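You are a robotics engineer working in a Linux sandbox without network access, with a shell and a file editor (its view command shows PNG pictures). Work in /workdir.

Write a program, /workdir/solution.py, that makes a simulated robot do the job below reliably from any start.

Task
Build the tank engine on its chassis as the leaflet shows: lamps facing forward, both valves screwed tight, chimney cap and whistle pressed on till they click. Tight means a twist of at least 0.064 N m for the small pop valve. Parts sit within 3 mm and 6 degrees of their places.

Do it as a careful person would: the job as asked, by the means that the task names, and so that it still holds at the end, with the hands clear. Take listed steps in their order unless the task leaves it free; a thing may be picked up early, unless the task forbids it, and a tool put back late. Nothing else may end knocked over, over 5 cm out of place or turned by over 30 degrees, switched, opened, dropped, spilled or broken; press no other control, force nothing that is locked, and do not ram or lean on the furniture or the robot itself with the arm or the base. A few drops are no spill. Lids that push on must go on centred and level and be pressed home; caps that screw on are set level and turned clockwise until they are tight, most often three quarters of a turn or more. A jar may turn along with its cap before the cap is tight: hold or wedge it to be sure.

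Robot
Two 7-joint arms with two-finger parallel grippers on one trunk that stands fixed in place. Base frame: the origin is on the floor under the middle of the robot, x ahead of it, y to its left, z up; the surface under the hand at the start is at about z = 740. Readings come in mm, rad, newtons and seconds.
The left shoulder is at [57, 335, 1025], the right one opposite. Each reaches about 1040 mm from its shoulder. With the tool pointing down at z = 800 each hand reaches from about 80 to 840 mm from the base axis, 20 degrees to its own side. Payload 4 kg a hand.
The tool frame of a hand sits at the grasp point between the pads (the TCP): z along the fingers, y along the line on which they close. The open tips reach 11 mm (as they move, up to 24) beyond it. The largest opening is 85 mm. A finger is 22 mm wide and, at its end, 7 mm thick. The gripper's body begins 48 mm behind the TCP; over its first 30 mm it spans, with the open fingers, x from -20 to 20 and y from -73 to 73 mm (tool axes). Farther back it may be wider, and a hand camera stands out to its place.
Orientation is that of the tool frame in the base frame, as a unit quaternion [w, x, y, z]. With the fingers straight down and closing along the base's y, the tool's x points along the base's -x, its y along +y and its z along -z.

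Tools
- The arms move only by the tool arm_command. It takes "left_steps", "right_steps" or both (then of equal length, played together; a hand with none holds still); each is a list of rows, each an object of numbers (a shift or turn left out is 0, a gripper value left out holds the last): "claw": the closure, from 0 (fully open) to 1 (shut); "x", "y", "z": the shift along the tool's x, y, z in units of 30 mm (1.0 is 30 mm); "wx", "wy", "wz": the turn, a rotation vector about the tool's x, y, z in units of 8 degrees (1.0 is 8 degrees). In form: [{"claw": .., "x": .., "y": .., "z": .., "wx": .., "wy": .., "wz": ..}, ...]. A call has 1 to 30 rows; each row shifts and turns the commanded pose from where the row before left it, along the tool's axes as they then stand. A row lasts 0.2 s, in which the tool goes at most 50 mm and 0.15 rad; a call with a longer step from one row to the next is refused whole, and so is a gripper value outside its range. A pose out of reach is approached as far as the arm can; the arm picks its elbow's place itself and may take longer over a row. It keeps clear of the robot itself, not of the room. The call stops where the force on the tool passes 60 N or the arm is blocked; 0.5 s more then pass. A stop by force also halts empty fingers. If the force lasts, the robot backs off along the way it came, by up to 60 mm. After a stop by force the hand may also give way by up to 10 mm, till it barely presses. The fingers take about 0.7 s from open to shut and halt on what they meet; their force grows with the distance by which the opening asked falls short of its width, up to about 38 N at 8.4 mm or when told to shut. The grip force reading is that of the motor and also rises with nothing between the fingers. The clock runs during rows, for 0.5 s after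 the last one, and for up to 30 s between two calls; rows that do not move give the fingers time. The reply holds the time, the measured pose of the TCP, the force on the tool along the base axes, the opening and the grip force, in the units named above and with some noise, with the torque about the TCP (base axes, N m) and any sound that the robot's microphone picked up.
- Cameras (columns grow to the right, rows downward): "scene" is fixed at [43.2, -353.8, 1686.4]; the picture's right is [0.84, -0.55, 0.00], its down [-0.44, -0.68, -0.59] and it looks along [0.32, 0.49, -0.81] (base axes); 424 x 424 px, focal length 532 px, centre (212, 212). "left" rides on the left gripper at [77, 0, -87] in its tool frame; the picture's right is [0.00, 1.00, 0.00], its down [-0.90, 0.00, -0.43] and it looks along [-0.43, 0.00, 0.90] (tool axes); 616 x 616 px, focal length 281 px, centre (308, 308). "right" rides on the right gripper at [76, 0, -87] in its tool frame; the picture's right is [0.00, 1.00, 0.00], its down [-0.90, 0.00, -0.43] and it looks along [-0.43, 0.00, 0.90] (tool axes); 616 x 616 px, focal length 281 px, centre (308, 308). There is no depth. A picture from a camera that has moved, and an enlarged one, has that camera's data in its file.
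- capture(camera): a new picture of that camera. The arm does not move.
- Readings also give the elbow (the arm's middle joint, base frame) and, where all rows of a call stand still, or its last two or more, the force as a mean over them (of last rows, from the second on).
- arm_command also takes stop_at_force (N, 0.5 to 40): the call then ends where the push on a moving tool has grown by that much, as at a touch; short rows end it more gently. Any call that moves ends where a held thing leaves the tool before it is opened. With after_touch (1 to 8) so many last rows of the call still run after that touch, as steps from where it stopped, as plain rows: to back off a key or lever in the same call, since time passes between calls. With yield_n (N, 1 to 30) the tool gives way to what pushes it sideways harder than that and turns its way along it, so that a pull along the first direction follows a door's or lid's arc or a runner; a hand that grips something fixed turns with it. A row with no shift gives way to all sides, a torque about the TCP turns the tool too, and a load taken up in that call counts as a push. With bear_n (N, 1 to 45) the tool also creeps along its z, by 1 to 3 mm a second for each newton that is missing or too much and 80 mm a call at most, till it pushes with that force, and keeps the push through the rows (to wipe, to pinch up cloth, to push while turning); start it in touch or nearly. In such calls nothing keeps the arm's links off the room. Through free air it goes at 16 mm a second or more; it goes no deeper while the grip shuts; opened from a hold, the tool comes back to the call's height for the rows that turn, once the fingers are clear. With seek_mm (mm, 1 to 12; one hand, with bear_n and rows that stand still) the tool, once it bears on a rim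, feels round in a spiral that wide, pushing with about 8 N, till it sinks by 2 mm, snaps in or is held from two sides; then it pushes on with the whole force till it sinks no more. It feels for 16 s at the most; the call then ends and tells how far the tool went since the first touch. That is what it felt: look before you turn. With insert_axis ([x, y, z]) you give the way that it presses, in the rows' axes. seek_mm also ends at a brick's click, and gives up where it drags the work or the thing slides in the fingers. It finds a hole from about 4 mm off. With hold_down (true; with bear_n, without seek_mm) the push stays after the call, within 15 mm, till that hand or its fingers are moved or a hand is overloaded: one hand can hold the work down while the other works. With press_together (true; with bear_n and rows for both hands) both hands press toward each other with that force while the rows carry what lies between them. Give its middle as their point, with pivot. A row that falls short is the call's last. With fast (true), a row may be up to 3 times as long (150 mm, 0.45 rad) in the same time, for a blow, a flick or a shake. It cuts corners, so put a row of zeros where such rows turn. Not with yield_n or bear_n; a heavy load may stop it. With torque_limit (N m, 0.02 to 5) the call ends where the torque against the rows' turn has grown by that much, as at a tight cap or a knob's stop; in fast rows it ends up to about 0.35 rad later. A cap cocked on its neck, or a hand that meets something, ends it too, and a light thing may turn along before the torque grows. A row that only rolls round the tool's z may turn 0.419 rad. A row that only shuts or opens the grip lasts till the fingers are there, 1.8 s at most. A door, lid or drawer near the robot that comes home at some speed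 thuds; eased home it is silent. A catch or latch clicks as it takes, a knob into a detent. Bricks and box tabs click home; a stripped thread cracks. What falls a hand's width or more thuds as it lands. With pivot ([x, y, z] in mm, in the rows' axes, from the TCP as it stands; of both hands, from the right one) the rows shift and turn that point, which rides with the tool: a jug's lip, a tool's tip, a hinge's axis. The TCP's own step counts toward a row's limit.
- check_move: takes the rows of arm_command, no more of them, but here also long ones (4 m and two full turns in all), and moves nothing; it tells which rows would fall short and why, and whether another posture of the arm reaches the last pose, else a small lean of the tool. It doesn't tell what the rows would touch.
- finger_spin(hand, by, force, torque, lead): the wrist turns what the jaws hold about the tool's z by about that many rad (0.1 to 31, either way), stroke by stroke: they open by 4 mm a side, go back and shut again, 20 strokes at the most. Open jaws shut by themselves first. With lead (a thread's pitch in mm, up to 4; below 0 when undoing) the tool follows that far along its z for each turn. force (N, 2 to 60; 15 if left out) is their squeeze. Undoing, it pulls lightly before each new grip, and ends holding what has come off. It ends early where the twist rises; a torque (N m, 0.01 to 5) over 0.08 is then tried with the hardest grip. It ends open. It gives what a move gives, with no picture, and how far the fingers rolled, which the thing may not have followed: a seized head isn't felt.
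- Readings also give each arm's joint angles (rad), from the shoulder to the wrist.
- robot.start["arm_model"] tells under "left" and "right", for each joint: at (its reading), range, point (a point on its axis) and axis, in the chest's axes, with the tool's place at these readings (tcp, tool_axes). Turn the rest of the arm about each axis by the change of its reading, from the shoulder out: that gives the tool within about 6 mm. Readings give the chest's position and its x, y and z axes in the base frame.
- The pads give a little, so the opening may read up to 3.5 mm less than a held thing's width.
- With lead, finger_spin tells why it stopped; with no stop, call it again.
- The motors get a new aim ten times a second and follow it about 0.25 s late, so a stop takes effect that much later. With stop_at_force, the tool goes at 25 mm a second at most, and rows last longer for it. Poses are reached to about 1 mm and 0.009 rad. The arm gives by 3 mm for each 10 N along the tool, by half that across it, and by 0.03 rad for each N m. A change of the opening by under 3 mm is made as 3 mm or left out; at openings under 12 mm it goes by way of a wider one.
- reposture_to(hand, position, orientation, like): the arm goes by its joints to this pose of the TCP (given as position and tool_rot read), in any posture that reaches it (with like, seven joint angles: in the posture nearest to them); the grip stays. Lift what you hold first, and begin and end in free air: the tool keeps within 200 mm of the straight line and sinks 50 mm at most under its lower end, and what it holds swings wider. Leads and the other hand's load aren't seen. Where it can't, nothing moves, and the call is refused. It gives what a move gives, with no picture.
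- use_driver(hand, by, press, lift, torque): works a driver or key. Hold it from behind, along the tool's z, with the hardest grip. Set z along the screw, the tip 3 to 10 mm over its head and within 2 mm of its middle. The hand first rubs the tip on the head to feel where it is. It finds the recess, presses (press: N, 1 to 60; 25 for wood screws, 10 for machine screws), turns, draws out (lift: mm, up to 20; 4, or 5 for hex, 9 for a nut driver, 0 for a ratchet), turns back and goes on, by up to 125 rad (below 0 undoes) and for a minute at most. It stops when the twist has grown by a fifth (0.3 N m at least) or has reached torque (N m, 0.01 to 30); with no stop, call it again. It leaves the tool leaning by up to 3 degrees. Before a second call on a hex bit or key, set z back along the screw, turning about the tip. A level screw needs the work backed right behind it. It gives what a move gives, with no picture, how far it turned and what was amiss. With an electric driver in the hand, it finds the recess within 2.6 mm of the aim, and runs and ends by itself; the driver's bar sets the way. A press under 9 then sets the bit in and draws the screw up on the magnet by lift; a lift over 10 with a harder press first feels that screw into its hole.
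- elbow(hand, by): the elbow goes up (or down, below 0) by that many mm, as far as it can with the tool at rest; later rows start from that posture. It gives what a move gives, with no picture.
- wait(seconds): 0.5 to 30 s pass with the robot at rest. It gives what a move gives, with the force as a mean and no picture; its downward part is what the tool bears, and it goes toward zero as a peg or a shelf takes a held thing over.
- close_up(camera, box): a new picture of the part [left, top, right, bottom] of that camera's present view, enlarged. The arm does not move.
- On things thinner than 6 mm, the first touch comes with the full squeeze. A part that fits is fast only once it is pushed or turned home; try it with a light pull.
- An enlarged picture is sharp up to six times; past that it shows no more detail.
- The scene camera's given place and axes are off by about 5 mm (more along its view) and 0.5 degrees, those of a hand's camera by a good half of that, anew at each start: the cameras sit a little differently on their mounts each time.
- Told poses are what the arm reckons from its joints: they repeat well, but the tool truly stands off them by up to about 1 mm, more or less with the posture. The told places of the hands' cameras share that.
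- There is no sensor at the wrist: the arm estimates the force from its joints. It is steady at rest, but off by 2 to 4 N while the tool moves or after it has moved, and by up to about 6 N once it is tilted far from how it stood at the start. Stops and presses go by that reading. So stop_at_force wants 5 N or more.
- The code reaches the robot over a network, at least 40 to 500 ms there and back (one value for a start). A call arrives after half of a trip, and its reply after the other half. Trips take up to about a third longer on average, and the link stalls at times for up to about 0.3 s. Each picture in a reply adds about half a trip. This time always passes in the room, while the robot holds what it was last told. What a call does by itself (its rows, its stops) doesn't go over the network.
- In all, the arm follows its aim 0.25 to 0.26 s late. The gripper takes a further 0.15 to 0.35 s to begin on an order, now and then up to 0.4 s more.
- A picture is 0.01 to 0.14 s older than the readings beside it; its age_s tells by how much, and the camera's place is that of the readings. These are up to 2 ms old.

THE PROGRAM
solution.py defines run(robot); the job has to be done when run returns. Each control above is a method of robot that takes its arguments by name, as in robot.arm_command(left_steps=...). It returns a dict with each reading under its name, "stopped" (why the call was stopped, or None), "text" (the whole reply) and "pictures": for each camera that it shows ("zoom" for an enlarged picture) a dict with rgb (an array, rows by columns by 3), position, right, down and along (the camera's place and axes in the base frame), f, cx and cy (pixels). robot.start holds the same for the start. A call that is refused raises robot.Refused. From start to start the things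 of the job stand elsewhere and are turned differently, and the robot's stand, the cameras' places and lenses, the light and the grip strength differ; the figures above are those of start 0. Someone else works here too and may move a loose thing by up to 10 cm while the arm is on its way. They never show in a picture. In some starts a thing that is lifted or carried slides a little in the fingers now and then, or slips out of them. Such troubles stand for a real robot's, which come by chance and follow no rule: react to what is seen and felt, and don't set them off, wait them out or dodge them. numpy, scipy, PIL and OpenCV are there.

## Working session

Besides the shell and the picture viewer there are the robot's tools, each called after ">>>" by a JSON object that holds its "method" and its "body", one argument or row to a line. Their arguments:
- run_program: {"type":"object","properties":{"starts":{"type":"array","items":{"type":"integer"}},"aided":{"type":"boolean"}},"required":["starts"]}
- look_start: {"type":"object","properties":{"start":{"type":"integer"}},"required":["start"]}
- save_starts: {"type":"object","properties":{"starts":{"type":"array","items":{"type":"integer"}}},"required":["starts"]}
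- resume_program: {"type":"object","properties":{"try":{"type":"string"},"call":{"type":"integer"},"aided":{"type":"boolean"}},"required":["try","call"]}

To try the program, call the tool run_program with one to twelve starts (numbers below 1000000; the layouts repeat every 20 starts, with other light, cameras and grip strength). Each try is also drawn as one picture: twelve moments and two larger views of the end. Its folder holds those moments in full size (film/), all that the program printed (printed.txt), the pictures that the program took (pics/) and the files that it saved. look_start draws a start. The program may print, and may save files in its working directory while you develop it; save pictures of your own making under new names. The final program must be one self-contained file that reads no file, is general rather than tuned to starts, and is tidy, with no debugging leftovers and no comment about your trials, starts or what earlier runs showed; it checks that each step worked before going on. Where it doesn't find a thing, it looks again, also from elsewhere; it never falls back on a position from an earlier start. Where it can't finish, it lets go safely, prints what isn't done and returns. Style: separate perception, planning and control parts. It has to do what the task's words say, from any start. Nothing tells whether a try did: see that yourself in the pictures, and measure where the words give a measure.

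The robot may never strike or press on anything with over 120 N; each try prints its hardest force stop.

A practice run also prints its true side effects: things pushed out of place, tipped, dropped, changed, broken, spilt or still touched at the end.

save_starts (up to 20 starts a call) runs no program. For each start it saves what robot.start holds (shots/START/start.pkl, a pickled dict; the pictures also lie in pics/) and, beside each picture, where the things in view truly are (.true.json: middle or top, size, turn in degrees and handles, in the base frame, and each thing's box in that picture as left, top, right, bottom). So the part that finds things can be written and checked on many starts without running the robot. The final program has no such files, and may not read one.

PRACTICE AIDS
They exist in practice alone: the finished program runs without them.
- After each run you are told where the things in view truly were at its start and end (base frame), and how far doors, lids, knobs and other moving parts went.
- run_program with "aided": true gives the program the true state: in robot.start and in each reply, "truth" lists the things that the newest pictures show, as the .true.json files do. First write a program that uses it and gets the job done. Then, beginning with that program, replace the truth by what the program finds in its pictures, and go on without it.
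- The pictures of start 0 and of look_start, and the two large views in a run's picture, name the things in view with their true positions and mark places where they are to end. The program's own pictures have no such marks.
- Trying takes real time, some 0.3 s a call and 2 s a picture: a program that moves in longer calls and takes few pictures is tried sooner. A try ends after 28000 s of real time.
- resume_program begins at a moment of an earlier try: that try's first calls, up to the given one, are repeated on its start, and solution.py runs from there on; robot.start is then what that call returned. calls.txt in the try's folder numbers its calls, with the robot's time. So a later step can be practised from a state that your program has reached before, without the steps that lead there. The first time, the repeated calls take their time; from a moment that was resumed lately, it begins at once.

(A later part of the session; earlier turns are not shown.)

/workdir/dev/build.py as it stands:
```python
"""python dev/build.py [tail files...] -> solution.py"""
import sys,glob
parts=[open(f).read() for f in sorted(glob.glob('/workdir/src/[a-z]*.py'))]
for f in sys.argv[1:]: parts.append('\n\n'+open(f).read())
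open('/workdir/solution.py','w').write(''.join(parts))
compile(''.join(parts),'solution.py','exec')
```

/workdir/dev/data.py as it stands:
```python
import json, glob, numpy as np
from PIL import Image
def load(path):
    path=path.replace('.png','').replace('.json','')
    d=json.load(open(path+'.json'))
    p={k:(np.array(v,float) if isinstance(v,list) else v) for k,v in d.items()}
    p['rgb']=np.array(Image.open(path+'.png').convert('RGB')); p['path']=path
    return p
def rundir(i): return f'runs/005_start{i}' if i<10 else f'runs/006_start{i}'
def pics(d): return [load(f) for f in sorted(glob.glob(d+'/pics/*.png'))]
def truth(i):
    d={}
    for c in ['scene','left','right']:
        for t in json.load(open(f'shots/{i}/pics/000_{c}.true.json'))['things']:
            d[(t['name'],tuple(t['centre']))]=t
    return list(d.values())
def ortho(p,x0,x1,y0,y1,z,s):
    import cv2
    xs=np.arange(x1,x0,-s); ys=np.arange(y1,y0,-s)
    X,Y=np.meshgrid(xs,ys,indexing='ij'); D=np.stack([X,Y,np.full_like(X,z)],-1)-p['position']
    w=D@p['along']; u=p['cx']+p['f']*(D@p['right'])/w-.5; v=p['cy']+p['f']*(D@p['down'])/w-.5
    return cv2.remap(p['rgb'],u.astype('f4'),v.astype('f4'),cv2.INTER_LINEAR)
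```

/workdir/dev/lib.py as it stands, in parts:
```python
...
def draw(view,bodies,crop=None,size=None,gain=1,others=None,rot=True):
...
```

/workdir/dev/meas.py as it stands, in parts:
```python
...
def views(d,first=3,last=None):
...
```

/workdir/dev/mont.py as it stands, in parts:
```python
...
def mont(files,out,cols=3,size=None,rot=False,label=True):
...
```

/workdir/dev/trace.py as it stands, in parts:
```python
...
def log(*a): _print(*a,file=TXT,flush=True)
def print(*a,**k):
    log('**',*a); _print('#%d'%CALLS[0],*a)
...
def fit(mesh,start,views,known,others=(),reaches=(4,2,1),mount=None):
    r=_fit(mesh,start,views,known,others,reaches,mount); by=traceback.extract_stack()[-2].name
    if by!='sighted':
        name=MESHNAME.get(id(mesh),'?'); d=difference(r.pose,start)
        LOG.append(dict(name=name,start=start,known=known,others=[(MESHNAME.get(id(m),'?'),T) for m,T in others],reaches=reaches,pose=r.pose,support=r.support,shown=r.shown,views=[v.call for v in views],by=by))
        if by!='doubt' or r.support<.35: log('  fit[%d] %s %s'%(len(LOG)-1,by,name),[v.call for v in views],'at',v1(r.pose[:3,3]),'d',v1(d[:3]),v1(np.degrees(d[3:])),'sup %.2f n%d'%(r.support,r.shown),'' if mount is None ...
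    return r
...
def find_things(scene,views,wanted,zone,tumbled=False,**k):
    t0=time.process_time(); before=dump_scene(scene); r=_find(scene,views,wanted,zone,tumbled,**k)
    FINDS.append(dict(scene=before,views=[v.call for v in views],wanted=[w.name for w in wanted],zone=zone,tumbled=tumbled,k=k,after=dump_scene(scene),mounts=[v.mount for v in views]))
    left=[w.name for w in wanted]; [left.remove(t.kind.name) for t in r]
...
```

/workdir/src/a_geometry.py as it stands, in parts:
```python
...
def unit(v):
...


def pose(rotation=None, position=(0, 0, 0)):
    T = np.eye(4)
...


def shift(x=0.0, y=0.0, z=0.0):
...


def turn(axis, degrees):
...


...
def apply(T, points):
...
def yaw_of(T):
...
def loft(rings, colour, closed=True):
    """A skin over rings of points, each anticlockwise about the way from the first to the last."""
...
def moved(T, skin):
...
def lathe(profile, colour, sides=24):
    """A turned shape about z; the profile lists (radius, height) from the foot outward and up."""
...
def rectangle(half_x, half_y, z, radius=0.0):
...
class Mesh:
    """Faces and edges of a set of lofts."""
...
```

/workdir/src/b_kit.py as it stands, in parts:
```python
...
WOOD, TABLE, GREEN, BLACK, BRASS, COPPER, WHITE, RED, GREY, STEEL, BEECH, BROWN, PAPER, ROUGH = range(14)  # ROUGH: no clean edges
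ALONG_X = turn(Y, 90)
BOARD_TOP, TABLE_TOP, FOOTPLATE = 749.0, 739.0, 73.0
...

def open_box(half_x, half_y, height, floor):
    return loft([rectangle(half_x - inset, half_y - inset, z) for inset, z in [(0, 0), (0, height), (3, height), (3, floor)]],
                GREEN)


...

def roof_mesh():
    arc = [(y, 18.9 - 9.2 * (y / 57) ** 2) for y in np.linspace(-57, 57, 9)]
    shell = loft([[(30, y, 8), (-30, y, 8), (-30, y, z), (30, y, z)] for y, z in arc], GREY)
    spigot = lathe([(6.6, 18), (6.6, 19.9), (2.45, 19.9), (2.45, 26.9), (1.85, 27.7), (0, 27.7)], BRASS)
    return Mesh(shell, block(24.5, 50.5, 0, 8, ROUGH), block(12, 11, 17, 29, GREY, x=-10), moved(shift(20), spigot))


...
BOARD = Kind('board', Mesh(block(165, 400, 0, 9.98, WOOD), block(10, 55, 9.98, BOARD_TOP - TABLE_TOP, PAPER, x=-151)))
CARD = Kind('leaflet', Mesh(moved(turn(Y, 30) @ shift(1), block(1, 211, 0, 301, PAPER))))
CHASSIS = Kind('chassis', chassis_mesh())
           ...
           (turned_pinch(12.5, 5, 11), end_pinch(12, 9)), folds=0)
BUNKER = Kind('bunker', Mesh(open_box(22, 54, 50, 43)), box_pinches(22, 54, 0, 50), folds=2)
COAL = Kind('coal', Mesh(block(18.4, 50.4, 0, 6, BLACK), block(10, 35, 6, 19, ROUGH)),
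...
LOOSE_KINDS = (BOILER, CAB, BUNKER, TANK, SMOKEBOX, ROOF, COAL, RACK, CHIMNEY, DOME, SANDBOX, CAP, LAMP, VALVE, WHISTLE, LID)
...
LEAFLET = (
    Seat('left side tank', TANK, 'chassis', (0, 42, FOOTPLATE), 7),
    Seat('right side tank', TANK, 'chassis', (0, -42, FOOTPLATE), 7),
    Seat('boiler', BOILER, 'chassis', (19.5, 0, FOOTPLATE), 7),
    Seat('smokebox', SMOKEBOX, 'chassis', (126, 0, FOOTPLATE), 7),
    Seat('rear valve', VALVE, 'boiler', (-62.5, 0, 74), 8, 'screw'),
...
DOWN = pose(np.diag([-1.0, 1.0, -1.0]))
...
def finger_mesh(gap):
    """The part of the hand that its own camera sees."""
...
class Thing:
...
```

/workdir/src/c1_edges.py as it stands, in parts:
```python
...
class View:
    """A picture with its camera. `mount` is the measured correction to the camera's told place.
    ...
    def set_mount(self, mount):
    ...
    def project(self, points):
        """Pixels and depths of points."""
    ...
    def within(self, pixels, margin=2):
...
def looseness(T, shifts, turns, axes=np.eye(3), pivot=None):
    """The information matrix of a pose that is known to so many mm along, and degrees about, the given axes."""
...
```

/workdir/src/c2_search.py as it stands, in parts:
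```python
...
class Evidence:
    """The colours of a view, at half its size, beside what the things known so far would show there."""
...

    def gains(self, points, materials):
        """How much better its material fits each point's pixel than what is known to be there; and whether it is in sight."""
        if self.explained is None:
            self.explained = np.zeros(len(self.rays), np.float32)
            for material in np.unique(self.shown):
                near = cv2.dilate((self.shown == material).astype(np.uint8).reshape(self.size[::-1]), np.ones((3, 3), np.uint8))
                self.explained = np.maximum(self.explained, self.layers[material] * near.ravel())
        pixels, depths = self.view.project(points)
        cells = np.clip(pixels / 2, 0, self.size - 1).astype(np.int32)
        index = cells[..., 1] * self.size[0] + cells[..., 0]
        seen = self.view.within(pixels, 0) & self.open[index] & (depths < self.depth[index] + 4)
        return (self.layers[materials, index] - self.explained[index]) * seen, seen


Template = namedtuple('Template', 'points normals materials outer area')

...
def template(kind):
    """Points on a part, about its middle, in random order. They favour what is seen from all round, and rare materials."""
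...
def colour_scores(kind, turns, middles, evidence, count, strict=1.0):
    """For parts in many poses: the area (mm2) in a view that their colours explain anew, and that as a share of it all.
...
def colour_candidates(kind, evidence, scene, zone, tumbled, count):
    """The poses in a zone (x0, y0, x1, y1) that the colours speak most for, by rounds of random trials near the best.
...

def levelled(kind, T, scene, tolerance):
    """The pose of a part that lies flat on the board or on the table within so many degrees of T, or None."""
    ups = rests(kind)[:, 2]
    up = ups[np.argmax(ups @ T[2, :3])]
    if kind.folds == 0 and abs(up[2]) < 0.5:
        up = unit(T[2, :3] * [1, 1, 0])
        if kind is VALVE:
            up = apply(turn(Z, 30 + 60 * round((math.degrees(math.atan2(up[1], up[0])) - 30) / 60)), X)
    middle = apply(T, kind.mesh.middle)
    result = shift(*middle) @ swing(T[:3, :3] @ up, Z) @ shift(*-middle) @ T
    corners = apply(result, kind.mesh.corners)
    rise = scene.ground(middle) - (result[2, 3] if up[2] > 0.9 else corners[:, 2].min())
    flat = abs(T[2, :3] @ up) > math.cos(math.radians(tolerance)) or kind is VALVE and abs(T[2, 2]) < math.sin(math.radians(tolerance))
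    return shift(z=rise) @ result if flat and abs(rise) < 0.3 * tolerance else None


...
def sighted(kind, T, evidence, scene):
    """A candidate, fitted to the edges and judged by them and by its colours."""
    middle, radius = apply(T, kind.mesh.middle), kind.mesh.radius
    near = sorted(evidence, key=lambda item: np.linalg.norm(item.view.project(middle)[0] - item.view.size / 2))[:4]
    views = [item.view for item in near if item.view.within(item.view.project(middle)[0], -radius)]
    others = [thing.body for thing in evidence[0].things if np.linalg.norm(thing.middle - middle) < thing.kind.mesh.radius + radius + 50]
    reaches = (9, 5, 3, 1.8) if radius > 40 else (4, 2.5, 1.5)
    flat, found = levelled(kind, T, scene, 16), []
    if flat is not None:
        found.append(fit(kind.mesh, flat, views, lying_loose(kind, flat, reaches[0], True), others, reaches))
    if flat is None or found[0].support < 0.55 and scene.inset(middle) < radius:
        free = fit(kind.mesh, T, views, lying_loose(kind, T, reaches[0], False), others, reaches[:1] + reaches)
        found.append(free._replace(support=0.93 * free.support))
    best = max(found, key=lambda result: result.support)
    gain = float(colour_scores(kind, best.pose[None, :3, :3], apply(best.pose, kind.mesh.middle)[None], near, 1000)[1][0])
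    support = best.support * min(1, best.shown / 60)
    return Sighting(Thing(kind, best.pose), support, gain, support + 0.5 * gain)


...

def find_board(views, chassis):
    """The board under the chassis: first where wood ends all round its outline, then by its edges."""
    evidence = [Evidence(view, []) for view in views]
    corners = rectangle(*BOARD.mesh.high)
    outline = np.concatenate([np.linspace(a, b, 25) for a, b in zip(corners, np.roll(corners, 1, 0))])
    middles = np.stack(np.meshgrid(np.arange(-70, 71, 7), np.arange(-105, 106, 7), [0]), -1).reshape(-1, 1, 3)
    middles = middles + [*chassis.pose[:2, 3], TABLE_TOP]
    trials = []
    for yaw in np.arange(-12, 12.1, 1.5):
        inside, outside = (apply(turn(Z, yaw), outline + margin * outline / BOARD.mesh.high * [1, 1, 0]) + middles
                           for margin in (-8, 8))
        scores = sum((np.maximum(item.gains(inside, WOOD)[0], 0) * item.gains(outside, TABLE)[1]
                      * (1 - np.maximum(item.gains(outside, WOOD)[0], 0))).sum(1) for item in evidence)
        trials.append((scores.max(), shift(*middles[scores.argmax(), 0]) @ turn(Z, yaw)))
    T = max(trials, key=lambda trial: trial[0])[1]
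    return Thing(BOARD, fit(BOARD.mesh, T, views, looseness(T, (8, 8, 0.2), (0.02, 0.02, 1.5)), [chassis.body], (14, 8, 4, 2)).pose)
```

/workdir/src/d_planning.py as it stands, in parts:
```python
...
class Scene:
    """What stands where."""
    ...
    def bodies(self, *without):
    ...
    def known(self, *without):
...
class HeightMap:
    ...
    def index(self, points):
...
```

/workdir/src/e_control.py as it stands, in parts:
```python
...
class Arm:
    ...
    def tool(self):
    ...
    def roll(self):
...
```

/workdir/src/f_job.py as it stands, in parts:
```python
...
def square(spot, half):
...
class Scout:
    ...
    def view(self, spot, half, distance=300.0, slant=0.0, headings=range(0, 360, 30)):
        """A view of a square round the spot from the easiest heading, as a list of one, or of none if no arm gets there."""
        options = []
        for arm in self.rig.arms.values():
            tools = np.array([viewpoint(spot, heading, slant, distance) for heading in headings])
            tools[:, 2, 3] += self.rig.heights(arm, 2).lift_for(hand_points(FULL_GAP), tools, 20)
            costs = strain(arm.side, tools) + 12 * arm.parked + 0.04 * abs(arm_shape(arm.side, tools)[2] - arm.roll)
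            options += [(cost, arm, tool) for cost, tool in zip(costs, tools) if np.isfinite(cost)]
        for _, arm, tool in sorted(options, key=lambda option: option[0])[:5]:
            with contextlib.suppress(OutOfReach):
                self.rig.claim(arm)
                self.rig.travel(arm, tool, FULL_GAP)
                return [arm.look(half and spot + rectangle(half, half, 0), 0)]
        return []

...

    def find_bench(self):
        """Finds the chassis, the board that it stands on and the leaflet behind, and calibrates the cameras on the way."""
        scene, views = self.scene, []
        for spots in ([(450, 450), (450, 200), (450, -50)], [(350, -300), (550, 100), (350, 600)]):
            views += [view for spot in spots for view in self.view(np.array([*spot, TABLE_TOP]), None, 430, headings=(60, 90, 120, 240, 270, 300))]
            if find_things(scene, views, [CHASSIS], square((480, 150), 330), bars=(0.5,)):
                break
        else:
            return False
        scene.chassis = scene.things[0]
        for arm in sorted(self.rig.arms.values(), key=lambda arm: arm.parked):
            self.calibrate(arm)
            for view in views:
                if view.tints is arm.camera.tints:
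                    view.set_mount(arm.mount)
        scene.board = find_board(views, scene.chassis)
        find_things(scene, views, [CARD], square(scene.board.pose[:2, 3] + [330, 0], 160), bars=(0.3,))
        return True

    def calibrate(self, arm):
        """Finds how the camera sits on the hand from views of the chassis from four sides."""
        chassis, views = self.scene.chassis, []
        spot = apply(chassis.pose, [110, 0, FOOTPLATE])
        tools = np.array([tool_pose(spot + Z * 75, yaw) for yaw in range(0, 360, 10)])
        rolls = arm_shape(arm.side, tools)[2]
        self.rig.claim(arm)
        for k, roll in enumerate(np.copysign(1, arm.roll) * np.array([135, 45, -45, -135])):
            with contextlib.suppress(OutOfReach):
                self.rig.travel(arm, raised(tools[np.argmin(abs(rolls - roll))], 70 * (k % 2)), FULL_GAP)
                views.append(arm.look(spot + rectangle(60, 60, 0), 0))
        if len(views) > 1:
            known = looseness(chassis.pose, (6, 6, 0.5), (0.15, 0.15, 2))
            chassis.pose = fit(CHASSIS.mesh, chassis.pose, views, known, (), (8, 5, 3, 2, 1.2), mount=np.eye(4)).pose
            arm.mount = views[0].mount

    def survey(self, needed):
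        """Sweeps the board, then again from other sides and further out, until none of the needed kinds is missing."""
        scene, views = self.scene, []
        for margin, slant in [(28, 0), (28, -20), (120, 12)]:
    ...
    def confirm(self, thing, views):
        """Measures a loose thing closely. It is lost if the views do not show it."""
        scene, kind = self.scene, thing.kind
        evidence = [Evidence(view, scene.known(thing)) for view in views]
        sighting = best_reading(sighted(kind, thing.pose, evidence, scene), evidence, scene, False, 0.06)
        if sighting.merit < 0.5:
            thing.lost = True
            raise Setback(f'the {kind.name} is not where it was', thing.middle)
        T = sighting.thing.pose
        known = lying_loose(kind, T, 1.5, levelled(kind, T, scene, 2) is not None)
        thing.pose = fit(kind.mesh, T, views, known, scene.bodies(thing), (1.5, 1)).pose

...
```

>>> {"method": "run_program", "body": {
  "starts": [0]
}}

```text
start 0: the program ran to its end; ended at 185 s after 111 calls; force stops 0; side effects: none; picture: runs/011_start0/film.png
truly, at the start (base frame, mm): engine chassis middle [382.0, 237.0, 789.0], turned -92.0 degrees; side tank middle [318.0, 500.0, 772.0], turned -90.0 degrees; filler lid middle [281.0, 507.0, 755.0], turned 27.0 degrees; small sandbox middle [451.0, -75.0, 759.0], turned -178.0 degrees; engine headlamp middle [283.0, -10.0, 758.0], turned -73.0 degrees; side tank middle [378.0, 500.0, 772.0], turned -90.0 degrees; filler lid middle [261.0, 438.0, 755.0], turned -39.0 degrees; small sandbox middle [427.0, -2.0, 759.0], turned 169.0 degrees; engine headlamp middle [277.0, 148.0, 758.0], turned -118.0 degrees; smokebox middle [269.0, 65.0, 792.0], turned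 84.0 degrees; engine boiler middle [505.0, 206.0, 795.0], turned -90.0 degrees; chimney middle [320.0, -12.0, 767.0], turned -54.0 degrees; brass dome cover middle [540.0, -31.0, 763.0], turned 34.0 degrees; coal bunker middle [520.0, 525.0, 774.0], turned 0.0 degrees; coal load middle [442.0, 512.0, 758.0], turned 0.0 degrees; engine cab middle [521.0, 378.0, 793.0], turned 0.0 degrees
truly, at the end (base frame, mm): engine chassis middle [382.0, 237.0, 789.0], turned -92.0 degrees; side tank middle [318.0, 500.0, 772.0], turned -90.0 degrees; filler lid middle [281.0, 507.0, 755.0], turned 27.0 degrees; small sandbox middle [451.0, -75.0, 759.0], turned -178.0 degrees; engine headlamp middle [283.0, -10.0, 758.0], turned -73.0 degrees; side tank middle [378.0, 500.0, 772.0], turned -90.0 degrees; filler lid middle [261.0, 438.0, 755.0], turned -39.0 degrees; small sandbox middle [427.0, -2.0, 759.0], turned 169.0 degrees; engine headlamp middle [277.0, 148.0, 758.0], turned -118.0 degrees; smokebox middle [269.0, 65.0, 792.0], turned 84.0 degrees; engine boiler middle [505.0, 206.0, 795.0], turned -90.0 degrees; chimney middle [320.0, -12.0, 767.0], turned -54.0 degrees; brass dome cover middle [540.0, -31.0, 763.0], turned 34.0 degrees; coal bunker middle [520.0, 525.0, 774.0], turned 0.0 degrees; coal load middle [442.0, 512.0, 758.0], turned 0.0 degrees; engine cab middle [521.0, 378.0, 793.0], turned 0.0 degrees
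#37 find[1] [0, 1, 2] 0 of 1 NOT ['leaflet'] 1s
#75 find[2] [11, 12, 13, 14, 15, 16, 17, 18, 19, 20, 21, 22] 20 of 21 NOT ['cab'] 79s
```

```bash
cd /workdir; ls runs/011_start0; grep -v "^   #.* arm_" runs/011_start0/trace.txt | cut -c1-200; tail -3 runs/011_start0/calls.txt | cut -c1-200
```

```text
calls.txt
film
film.png
pics
printed.txt
solution.py
trace.pkl
trace.txt
  read chassis [385.2 233.3 748.8] yaw -94 tilt 0 s0.35 g0.53 m0.62 
find[0] [0, 1, 2] 1 of 1 NOT [] 3s
  fit[0] calibrate chassis [3, 4, 5, 6] at [383.3 235.9 748.7] d [-1.9 2.6 -0.0] [0.1 -0.1 1.3] sup 0.66 n1795 ('mount', '[1.64 2.79 0.07 -0.23 -0.10 -0.03]')
  fit[1] calibrate chassis [7, 8, 9, 10] at [382.3 238.3 748.7] d [-1.0 2.4 -0.0] [0.1 0.1 0.2] sup 0.67 n1883 ('mount', '[1.91 -1.20 0.18 0.05 0.12 -0.03]')
  fit[2] find_board board [0, 1, 2] at [401.4 200.2 738.7] d [-1.9 -3.1 -0.3] [-0.0 -0.0 -0.1] sup 0.65 n1710 
** find[1] [0, 1, 2] 0 of 1 NOT ['leaflet'] 1s
== [0] bench  call 37
  read boiler [505.6 204.2 747.9] yaw -90 tilt 0 s0.43 g0.56 m0.71 
  read bunker [522.8 524.4 746.2] yaw 0 tilt 2 s0.51 g0.85 m0.94 
  read roof [492.3 -198.6 746.7] yaw 47 tilt 11 s0.61 g0.85 m1.04 
  read smokebox [269.2 66.0 749.6] yaw 84 tilt 0 s0.51 g0.55 m0.79 
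  read side tank [318.7 499.9 747.7] yaw -90 tilt 0 s0.67 g0.64 m0.99 
  read side tank [379.0 499.6 747.7] yaw -90 tilt 0 s0.58 g0.58 m0.87 
  read coal [443.5 511.7 748.4] yaw -0 tilt 0 s0.51 g0.89 m0.95 
  read rack [510.1 48.8 748.4] yaw 90 tilt 0 s0.51 g0.63 m0.82 
  read dome cover [540.3 -29.4 748.5] yaw -14 tilt 0 s0.74 g0.84 m1.16 
  read chimney [320.3 -10.7 749.0] yaw -13 tilt 0 s0.53 g0.57 m0.81 
  read sandbox [451.1 -73.6 749.0] yaw -178 tilt 0 s0.69 g0.66 m1.02 
  read sandbox [427.2 -0.6 749.2] yaw 170 tilt 0 s0.66 g0.62 m0.97 
  read chimney cap [579.6 -106.2 739.2] yaw -12 tilt 0 s0.67 g0.85 m1.09 
  read lamp [283.3 -8.8 748.9] yaw -74 tilt 0 s0.58 g0.46 m0.80 
  read valve [504.5 -61.4 755.6] yaw -172 tilt 90 s0.53 g0.83 m0.95 
  read valve [485.4 11.7 755.9] yaw 108 tilt 90 s0.46 g0.78 m0.85 
  read whistle [249.9 -22.5 755.5] yaw -78 tilt 90 s0.62 g0.66 m0.95 FLIP from m0.61
  read filler lid [261.7 437.9 748.7] yaw 175 tilt 0 s0.45 g0.73 m0.82 
  read filler lid [282.1 506.7 748.2] yaw 123 tilt 0 s0.43 g0.71 m0.79 
  read cab [505.2 188.0 762.3] yaw -179 tilt 9 s0.17 g0.47 m0.41 
  read boiler [505.6 204.2 747.9] yaw -90 tilt 0 s0.43 g0.56 m0.71 
  read lamp [277.5 148.6 749.9] yaw -119 tilt 0 s0.45 g0.22 m0.56 FLIP from m0.49
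** find[2] [11, 12, 13, 14, 15, 16, 17, 18, 19, 20, 21, 22] 20 of 21 NOT ['cab'] 79s
  fit[19] doubt valve [25, 26, 28, 12, 13, 15, 16, 17] at [485.9 11.4 757.4] d [0.5 -0.4 1.5] [1.6 2.3 -0.4] sup 0.33 n1120 
  read cab [522.3 377.3 747.8] yaw 180 tilt 0 s0.62 g0.28 m0.76 
find[3] [23, 24, 25, 26, 27, 28, 29, 30, 31, 32, 33, 34, 11, 12, 13, 14, 15, 16, 17, 18, 19, 20, 21, 22] 1 of 1 NOT [] 20s
== [1] surveyed  call 111
cpu 114
109 182.0 s check_move
110 184.3 s arm_command
111 184.7 s close_up
```

```bash
cd /workdir; cat > dev/tr.py <<'EOF'
exec(open('/workdir/dev/lib.py').read())
KINDS={k.name:k for k in LOOSE_KINDS+(CHASSIS,BOARD,CARD)}
def load_scene(d,s=None):
    s=s or Scene(); seats={x.name:x for x in LEAFLET}
    s.things=[Thing(KINDS[n],T,seats.get(x),*r) for n,T,x,*r in d['things']]; s.board=None if d['board'] is None else Thing(BOARD,d['board'])
    s.chassis=next((t for t in s.things if t.kind is CHASSIS),None); s.refused=list(d['refused']); return s
class Run:
    def __init__(s,name):
        s.dir=name if os.path.isdir(name) else sorted(glob.glob('/workdir/runs/%s*'%name))[0]; s.__dict__.update(pickle.load(open(s.dir+'/trace.pkl','rb')))
        s.files=sorted(glob.glob(s.dir+'/pics/*.png'),key=lambda f:int(os.path.basename(f).split('_')[0])); s.files=s.files[len(s.files)-len(s.views):]; s.tints={'left':[],'right':[]}
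        for st in s.states[-1:]: s.tints={k:list(a[5]) for k,a in st['arms'].items()}
    def view(s,i,mount=None):
        d=s.views[i]; v=View(load(s.files[i]),d['mount'] if mount is None else mount,[(finger_mesh(round(d['gap'])),d['tool'])],s.tints[d['side']]); v.side=d['side']; v.tool=d['tool']; v.call=i; return v
    def find(s,k):
        f=s.finds[k]; return load_scene(f['scene']),[s.view(i,m) for i,m in zip(f['views'],f['mounts'])],[KINDS[n] for n in f['wanted']],f['zone'],f['tumbled']
    def show(s,k,size=400,crop=1.5,j=0,**kw):
        l=s.log[k]; return draw(s.view(l['views'][j]),[(KINDS[l['name']].mesh,l['pose'])],crop=crop,size=size,others=[(KINDS[n].mesh,T) for n,T in l['others']],**kw)
    def scene(s,k=-1): return load_scene(s.states[k]['scene'])
EOF
cat > /tmp/a.py <<'EOF'
exec(open('/workdir/dev/tr.py').read())
r=Run('011'); print(len(r.files),len(r.views))
for i in range(23):
    v=r.view(i); print(i,v.side,v.eye.round(),'yaw %.0f f %.0f'%(yaw_of(v.tool@DOWN),v.f))
s=r.scene()
mont([draw(r.view(i),s.bodies()+[s.board.body],size=400,rot=False) for i in (0,1,2,17,18,20)],'/tmp/m.png',3)
EOF
python /tmp/a.py
```

```text
35 35
0 left [ 450.  450. 1169.] yaw 90 f 281
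1 left [ 451.  199. 1168.] yaw 60 f 281
2 left [ 449.  -50. 1168.] yaw 60 f 281
3 left [307. 149. 983.] yaw -20 f 710
4 left [ 352.   51. 1053.] yaw 70 f 968
5 left [450.  97. 984.] yaw 160 f 710
6 left [ 405.  196. 1053.] yaw -110 f 968
7 right [323.  77. 983.] yaw 40 f 647
8 right [ 332.  185. 1054.] yaw -50 f 884
9 right [439. 176. 984.] yaw -140 f 652
10 right [ 429.   68. 1054.] yaw 130 f 884
11 right [ 309. -130. 1048.] yaw 180 f 461
12 right [ 496. -129. 1049.] yaw 180 f 465
13 right [ 497.    4. 1048.] yaw -120 f 431
14 right [ 310.    4. 1048.] yaw -90 f 460
15 right [ 310.  137. 1048.] yaw -60 f 432
16 right [ 497.  136. 1049.] yaw -60 f 431
17 left [ 492.  262. 1049.] yaw -150 f 431
18 left [ 307.  262. 1049.] yaw -150 f 431
19 left [ 309.  393. 1050.] yaw -120 f 431
20 left [ 494.  395. 1050.] yaw -150 f 430
21 left [ 492.  525. 1050.] yaw -150 f 432
22 left [ 307.  525. 1050.] yaw -150 f 433
```

View /tmp/m.png

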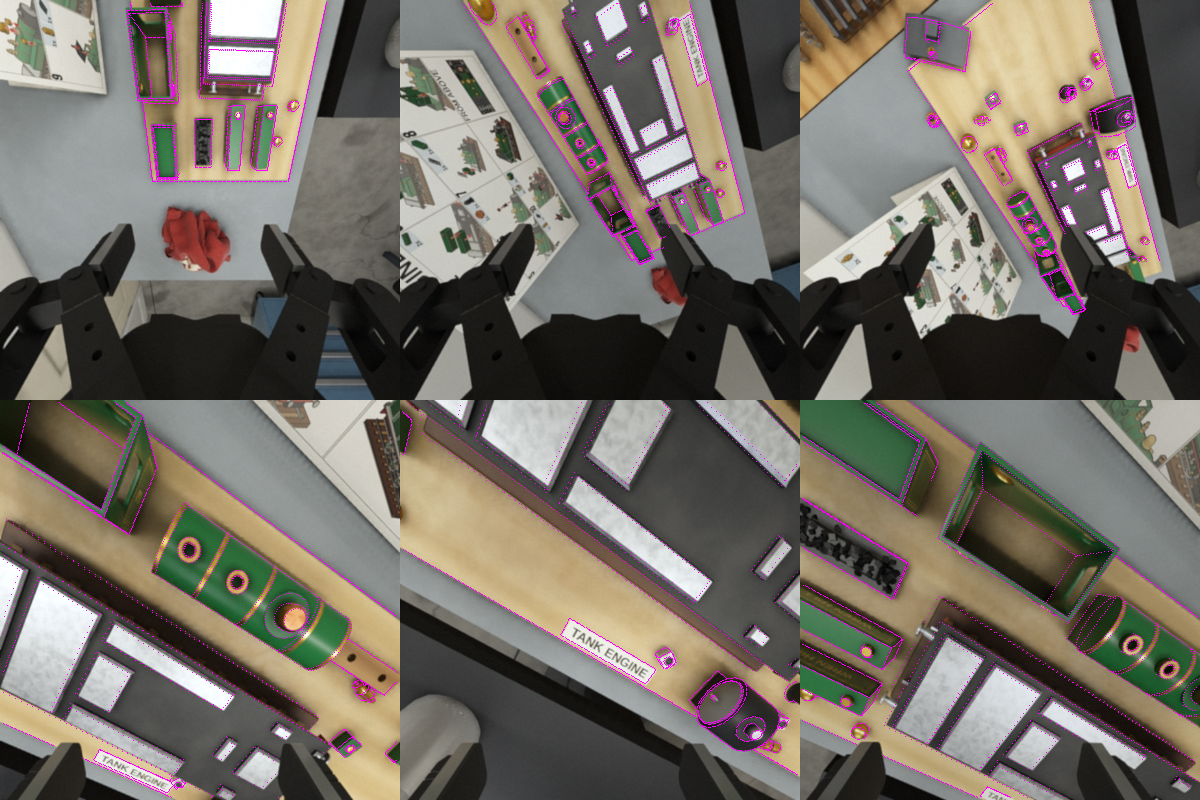

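```bash
cd /workdir; cat > dev/ed.py <<'EOF'
def sub(f,a,b,n=1):
    f='/workdir/src/'+f if not f.startswith(('dev','/')) else f
    s=open(f).read(); assert a in s,(f,a); open(f,'w').write(s.replace(a,b) if n==0 else s.replace(a,b,n))
def between(f,a,b,new):
    f='/workdir/src/'+f if not f.startswith(('dev','/')) else f
    s=open(f).read(); i=s.index(a); j=s.index(b,i+1) if b else len(s); open(f,'w').write(s[:i]+new+s[j:])
EOF
python - <<'EOF'
exec(open('/workdir/dev/ed.py').read())
between('b_kit.py','def open_box','def roof_mesh','''def walls(half_x, half_y, height, floor):
    """A box with an open top, and without a floor if that is at zero."""
    profile = [(0, 0), (0, height), (3, height), (3, floor)] + [(0, 0)] * (floor == 0)
    return loft([rectangle(half_x - inset, half_y - inset, z) for inset, z in profile], GREEN, closed=floor > 0)


def cab_mesh():
    ring = lathe([(11, 28), (11, 28.6), (8.5, 28.6), (8.5, 28)], BRASS)
    return Mesh(walls(28, 54, 88, 0), *[moved(turn(Z, a) @ shift(0, y, 70) @ ALONG_X, ring) for a in (0, 180) for y in (-36, 36)])


''')
sub('b_kit.py','open_box(22','walls(22')
sub('f_job.py','half and spot + rectangle(half, half, 0), 0)','half and spot + rectangle(half, half, 0, half), 0)')
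sub('f_job.py','spot + rectangle(60, 60, 0), 0)','spot + rectangle(70, 70, 0, 70), 0)')
sub('f_job.py','A view of a square round the spot from','A view of what is within `half` of the spot, from')
sub('c2_search.py','''def levelled(kind, T, scene, tolerance):
    """The pose of a part that lies flat on the board or on the table within so many degrees of T, or None."""''','''def levelled(kind, T, scene, tolerance=4.0):
    """The pose of a part that lies flat on the board or on the table within so many degrees of T, or None."""''')
sub('c2_search.py','abs(rise) < 0.3 * tolerance else','abs(rise) < 3 + 0.15 * tolerance else')
sub('c2_search.py','''        found.append(free._replace(support=0.93 * free.support))
''','''        if flat is None or levelled(kind, free.pose, scene) is None:
            found.append(free._replace(support=0.93 * free.support))
''')
sub('f_job.py','levelled(kind, T, scene, 2) is not None','levelled(kind, T, scene) is not None')
EOF
cat > /tmp/a.py <<'EOF'
exec(open('/workdir/dev/tr.py').read())
r=Run('011'); s,views,w,zone,_=r.find(1); print(zone)
ev=[Evidence(v,s.known()) for v in views]
T=up(623,207.5,-5.1,739); print(apply(T,CARD.mesh.middle), colour_scores(CARD,T[None,:3,:3],apply(T,CARD.mesh.middle)[None],ev,200),template(CARD).area)
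print(sighted(CARD,T,ev,s)[1:])
for T in colour_candidates(CARD,ev,s,zone,False,6): print(T[:3,3],yaw_of(T),sighted(CARD,T,ev,s)[1:])
e=ev[1]; n=e.size[0]
mont([views[1].rgb[::2,::2].copy()]+[np.repeat((e.layers[m].reshape(n,n,1)*255).astype('u1'),3,2) for m in (PAPER,TABLE)],'/tmp/m.png',3)
EOF
python /tmp/a.py
```

```text
[571.41  40.2  891.41 360.2 ]
[698.81 200.73 868.84] (array([-21275.09]), array([-0.14])) 267435.3171662001
(0.6254483391458179, -0.14159915174714818, 0.5546487632722438)
```

View /tmp/m.png

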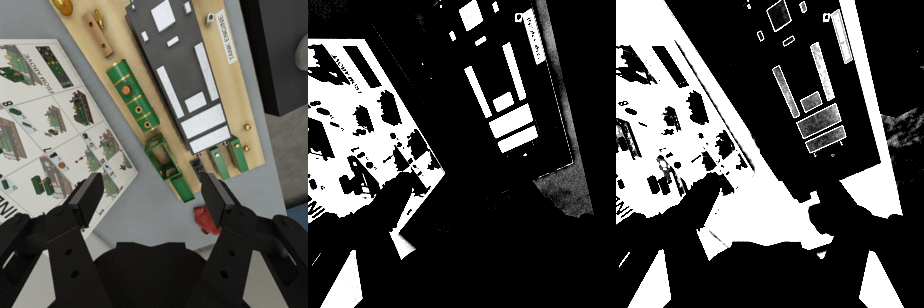

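```bash
cd /workdir; python - <<'EOF'
exec(open('/workdir/dev/ed.py').read())
between('c2_search.py','    def gains(self','Template =','''    def locate(self, points):
        """The index of each point's pixel, and whether the point is in sight."""
        pixels, depths = self.view.project(points)
        cells = np.clip(pixels / 2, 0, self.size - 1).astype(np.int32)
        index = cells[..., 1] * self.size[0] + cells[..., 0]
        return index, self.view.within(pixels, 0) & self.open[index] & (depths < self.depth[index] + 4)

    def gains(self, points, materials):
        """How much better its material fits each point's pixel than what is known to be there; and whether it is in sight."""
        if self.explained is None:
            self.explained = np.zeros(len(self.rays), np.float32)
            for material in np.unique(self.shown):
                near = cv2.dilate((self.shown == material).astype(np.uint8).reshape(self.size[::-1]), np.ones((3, 3), np.uint8))
                self.explained = np.maximum(self.explained, self.layers[material] * near.ravel())
        index, seen = self.locate(points)
        return (self.layers[materials, index] - self.explained[index]) * seen, seen


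''')
between('c2_search.py','def find_board',None,'''def find_sheet(kind, views, others, near, span):
    """The board or the leaflet, within a span of a spot: first where its material ends all round its outline, then by its edges."""
    evidence, face = [Evidence(view, []) for view in views], np.argmax(kind.mesh.normals[:, 2] * kind.mesh.areas)
    material, corners = {BOARD: (WOOD, rectangle(*BOARD.mesh.high)), CARD: (PAPER, kind.mesh.quads[face])}[kind]
    sides = list(zip(corners, np.roll(corners, 1, 0)))
    outline = np.concatenate([np.linspace(a, b, 25) for a, b in sides])
    outward = np.repeat([unit((a + b) / 2 - corners.mean(0)) for a, b in sides], 25, 0)
    origins = np.stack(np.meshgrid(*[np.arange(-half, half + 1, 7) for half in span], [0]), -1).reshape(-1, 1, 3) + [*near, TABLE_TOP]
    trials = []
    for yaw in np.arange(-18, 18.1, 1.5):
        scores = 0
        for item in evidence:
            (inner, inner_seen), (outer, outer_seen) = (item.locate(apply(turn(Z, yaw), outline + margin * outward) + origins)
                                                        for margin in (-6, 8))
            scores += (item.layers[material, inner] * (1 - item.layers[material, outer]) * inner_seen * outer_seen).sum(1)
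        trials.append((scores.max(), shift(*origins[scores.argmax(), 0]) @ turn(Z, yaw)))
    T = max(trials, key=lambda trial: trial[0])[1]
    found = fit(kind.mesh, T, views, looseness(T, (8, 8, 0.2), (0.02, 0.02, 1.5)), others, (14, 8, 4, 2.5))
    return Thing(kind, found.pose) if found.support > 0.3 else None
''')
between('f_job.py','    def find_bench','    def calibrate','''    def find_bench(self):
        """Finds the chassis, the board that it stands on and the leaflet behind, and calibrates the cameras on the way."""
        scene, views, leaflet = self.scene, [], None
        for spots in ([(450, 450), (450, 200), (450, -50)], [(350, -300), (560, 50), (560, 350), (350, 600)]):
            for spot in spots:
                views += self.view(np.array([*spot, TABLE_TOP]), None, 430, headings=(60, 90, 120, 240, 270, 300))
            if not scene.chassis and find_things(scene, views, [CHASSIS], square((480, 150), 330), bars=(0.5,)):
                scene.chassis = scene.things[0]
                for arm in sorted(self.rig.arms.values(), key=lambda arm: arm.parked):
                    self.calibrate(arm, views)
            if scene.chassis:
                scene.board = find_sheet(BOARD, views, scene.bodies(), scene.chassis.pose[:2, 3], (77, 105))
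            if scene.board:
                leaflet = find_sheet(CARD, views, scene.bodies(), scene.board.pose[:2, 3] + [240, 0], (70, 175))
            if leaflet:
                scene.things.append(leaflet)
                break
        return bool(scene.board)

''')
sub('f_job.py','def calibrate(self, arm):','def calibrate(self, arm, earlier_views):')
sub('f_job.py','''            arm.mount = views[0].mount
''','''            arm.mount = views[0].mount
            for view in earlier_views:
                if view.tints is arm.camera.tints:
                    view.set_mount(arm.mount)
''')
EOF
cat > /tmp/a.py <<'EOF'
exec(open('/workdir/dev/tr.py').read())
r=Run('011'); s,views,w,zone,_=r.find(1); t0=time.time()
b=find_sheet(BOARD,views,s.bodies(),s.chassis.pose[:2,3],(77,105)); print(b.pose[:3,3],yaw_of(b.pose),time.time()-t0)
b=find_sheet(CARD,views,s.bodies(),b.pose[:2,3]+[240,0],(70,175)); print(b.pose[:3,3],yaw_of(b.pose),time.time()-t0)
EOF
python /tmp/a.py; python dev/build.py dev/trace.py
```

```text
[401.41 200.2  738.67] -0.060665910430453614 1.7602171897888184
[622.03 208.68 739.23] -4.904084892015269 4.306988954544067
```

>>> {"method": "run_program", "body": {
  "starts": [0]
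}}

```text
start 0: the program ran to its end; ended at 855 s after 456 calls; force stops 0; side effects: none; picture: runs/012_start0/film.png
truly, at the start (base frame, mm): engine chassis middle [382.0, 237.0, 789.0], turned -92.0 degrees; side tank middle [318.0, 500.0, 772.0], turned -90.0 degrees; filler lid middle [281.0, 507.0, 755.0], turned 27.0 degrees; small sandbox middle [451.0, -75.0, 759.0], turned -178.0 degrees; engine headlamp middle [283.0, -10.0, 758.0], turned -73.0 degrees; side tank middle [378.0, 500.0, 772.0], turned -90.0 degrees; filler lid middle [261.0, 438.0, 755.0], turned -39.0 degrees; small sandbox middle [427.0, -2.0, 759.0], turned 169.0 degrees; engine headlamp middle [277.0, 148.0, 758.0], turned -118.0 degrees; smokebox middle [269.0, 65.0, 792.0], turned 84.0 degrees; engine boiler middle [505.0, 206.0, 795.0], turned -90.0 degrees; chimney middle [320.0, -12.0, 767.0], turned -54.0 degrees; brass dome cover middle [540.0, -31.0, 763.0], turned 34.0 degrees; coal bunker middle [520.0, 525.0, 774.0], turned 0.0 degrees; coal load middle [442.0, 512.0, 758.0], turned 0.0 degrees; engine cab middle [521.0, 378.0, 793.0], turned 0.0 degrees
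truly, at the end (base frame, mm): engine chassis middle [382.0, 237.0, 789.0], turned -92.0 degrees; side tank middle [339.0, 238.0, 845.0], turned -92.0 degrees; filler lid middle [281.0, 507.0, 755.0], turned 27.0 degrees; small sandbox middle [451.0, -75.0, 759.0], turned -178.0 degrees; engine headlamp middle [283.0, -10.0, 758.0], turned -73.0 degrees; side tank middle [385.0, 242.0, 840.0], turned -101.0 degrees; filler lid middle [261.0, 438.0, 755.0], turned -39.0 degrees; small sandbox middle [427.0, -2.0, 759.0], turned 169.0 degrees; engine headlamp middle [277.0, 148.0, 758.0], turned -118.0 degrees; smokebox middle [269.0, 65.0, 792.0], turned 84.0 degrees; engine boiler middle [514.0, 245.0, 793.0], turned 110.0 degrees; chimney middle [320.0, -12.0, 767.0], turned -54.0 degrees; brass dome cover middle [540.0, -31.0, 763.0], turned 34.0 degrees; coal bunker middle [520.0, 525.0, 774.0], turned 0.0 degrees; coal load middle [442.0, 512.0, 758.0], turned 0.0 degrees; engine cab middle [521.0, 384.0, 793.0], turned -3.0 degrees
#75 find[1] [11, 12, 13, 14, 15, 16, 17, 18, 19, 20, 21, 22] 19 of 21 NOT ['cab', 'lamp'] 51s
#111 find[2] [23, 24, 25, 26, 27, 28, 29, 30, 31, 32, 33, 34, 11, 12, 13, 14, 15, 16, 17, 18, 19, 20, 21, 22] 1 of 2 NOT ['lamp'] 34s
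#213 find[3] [35, 36, 37, 38, 39, 40, 41, 42, 43, 44, 45, 46, 47, 48, 49, 50, 51, 52, 53, 54, 23, 24, 25, 26, 27, 28, 29, 30, 31, 32, 33, 34] 0 of 1 NOT ['lamp'] 28s
#214 left side tank: the left arm cannot take the planned grip
#229   PUT left side tank [ 0.2 -0.2 -0.2]
#233 right side tank: the left arm cannot take the planned grip
#234 right side tank: the left arm cannot take the planned grip
#250   PUT right side tank [ 0.3  0.3 -0.7]
#264 boiler: the boiler slipped out of the fingers
#276 boiler: no grip is free for the boiler
#289 find[5] [68, 69, 70] 0 of 1 NOT ['boiler'] 14s
#327 find[6] [71, 72, 73, 74, 75, 76, 77, 78, 79, 80, 81, 82] 1 of 2 NOT ['boiler'] 27s
#368 boiler: the boiler is not where it was
#384 find[8] [96, 97, 98] 1 of 2 NOT ['lamp'] 29s
#384 boiler: no grip is free for the boiler
#395 boiler: no grip is free for the boiler
#406 boiler: no grip is free for the boiler
#415 boiler: no grip is free for the boiler
#428 boiler: no grip is free for the boiler
#434 boiler: no grip is free for the boiler
#443 boiler: no grip is free for the boiler
#454 boiler: no grip is free for the boiler
#456 Not done: boiler, smokebox, rear valve, front valve, left filler lid, right filler lid, dome cover, chimney, chimney cap, bunker, coal, cab, roof, whistle, left lamp, right lamp, left sandbox, right sandbox
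```

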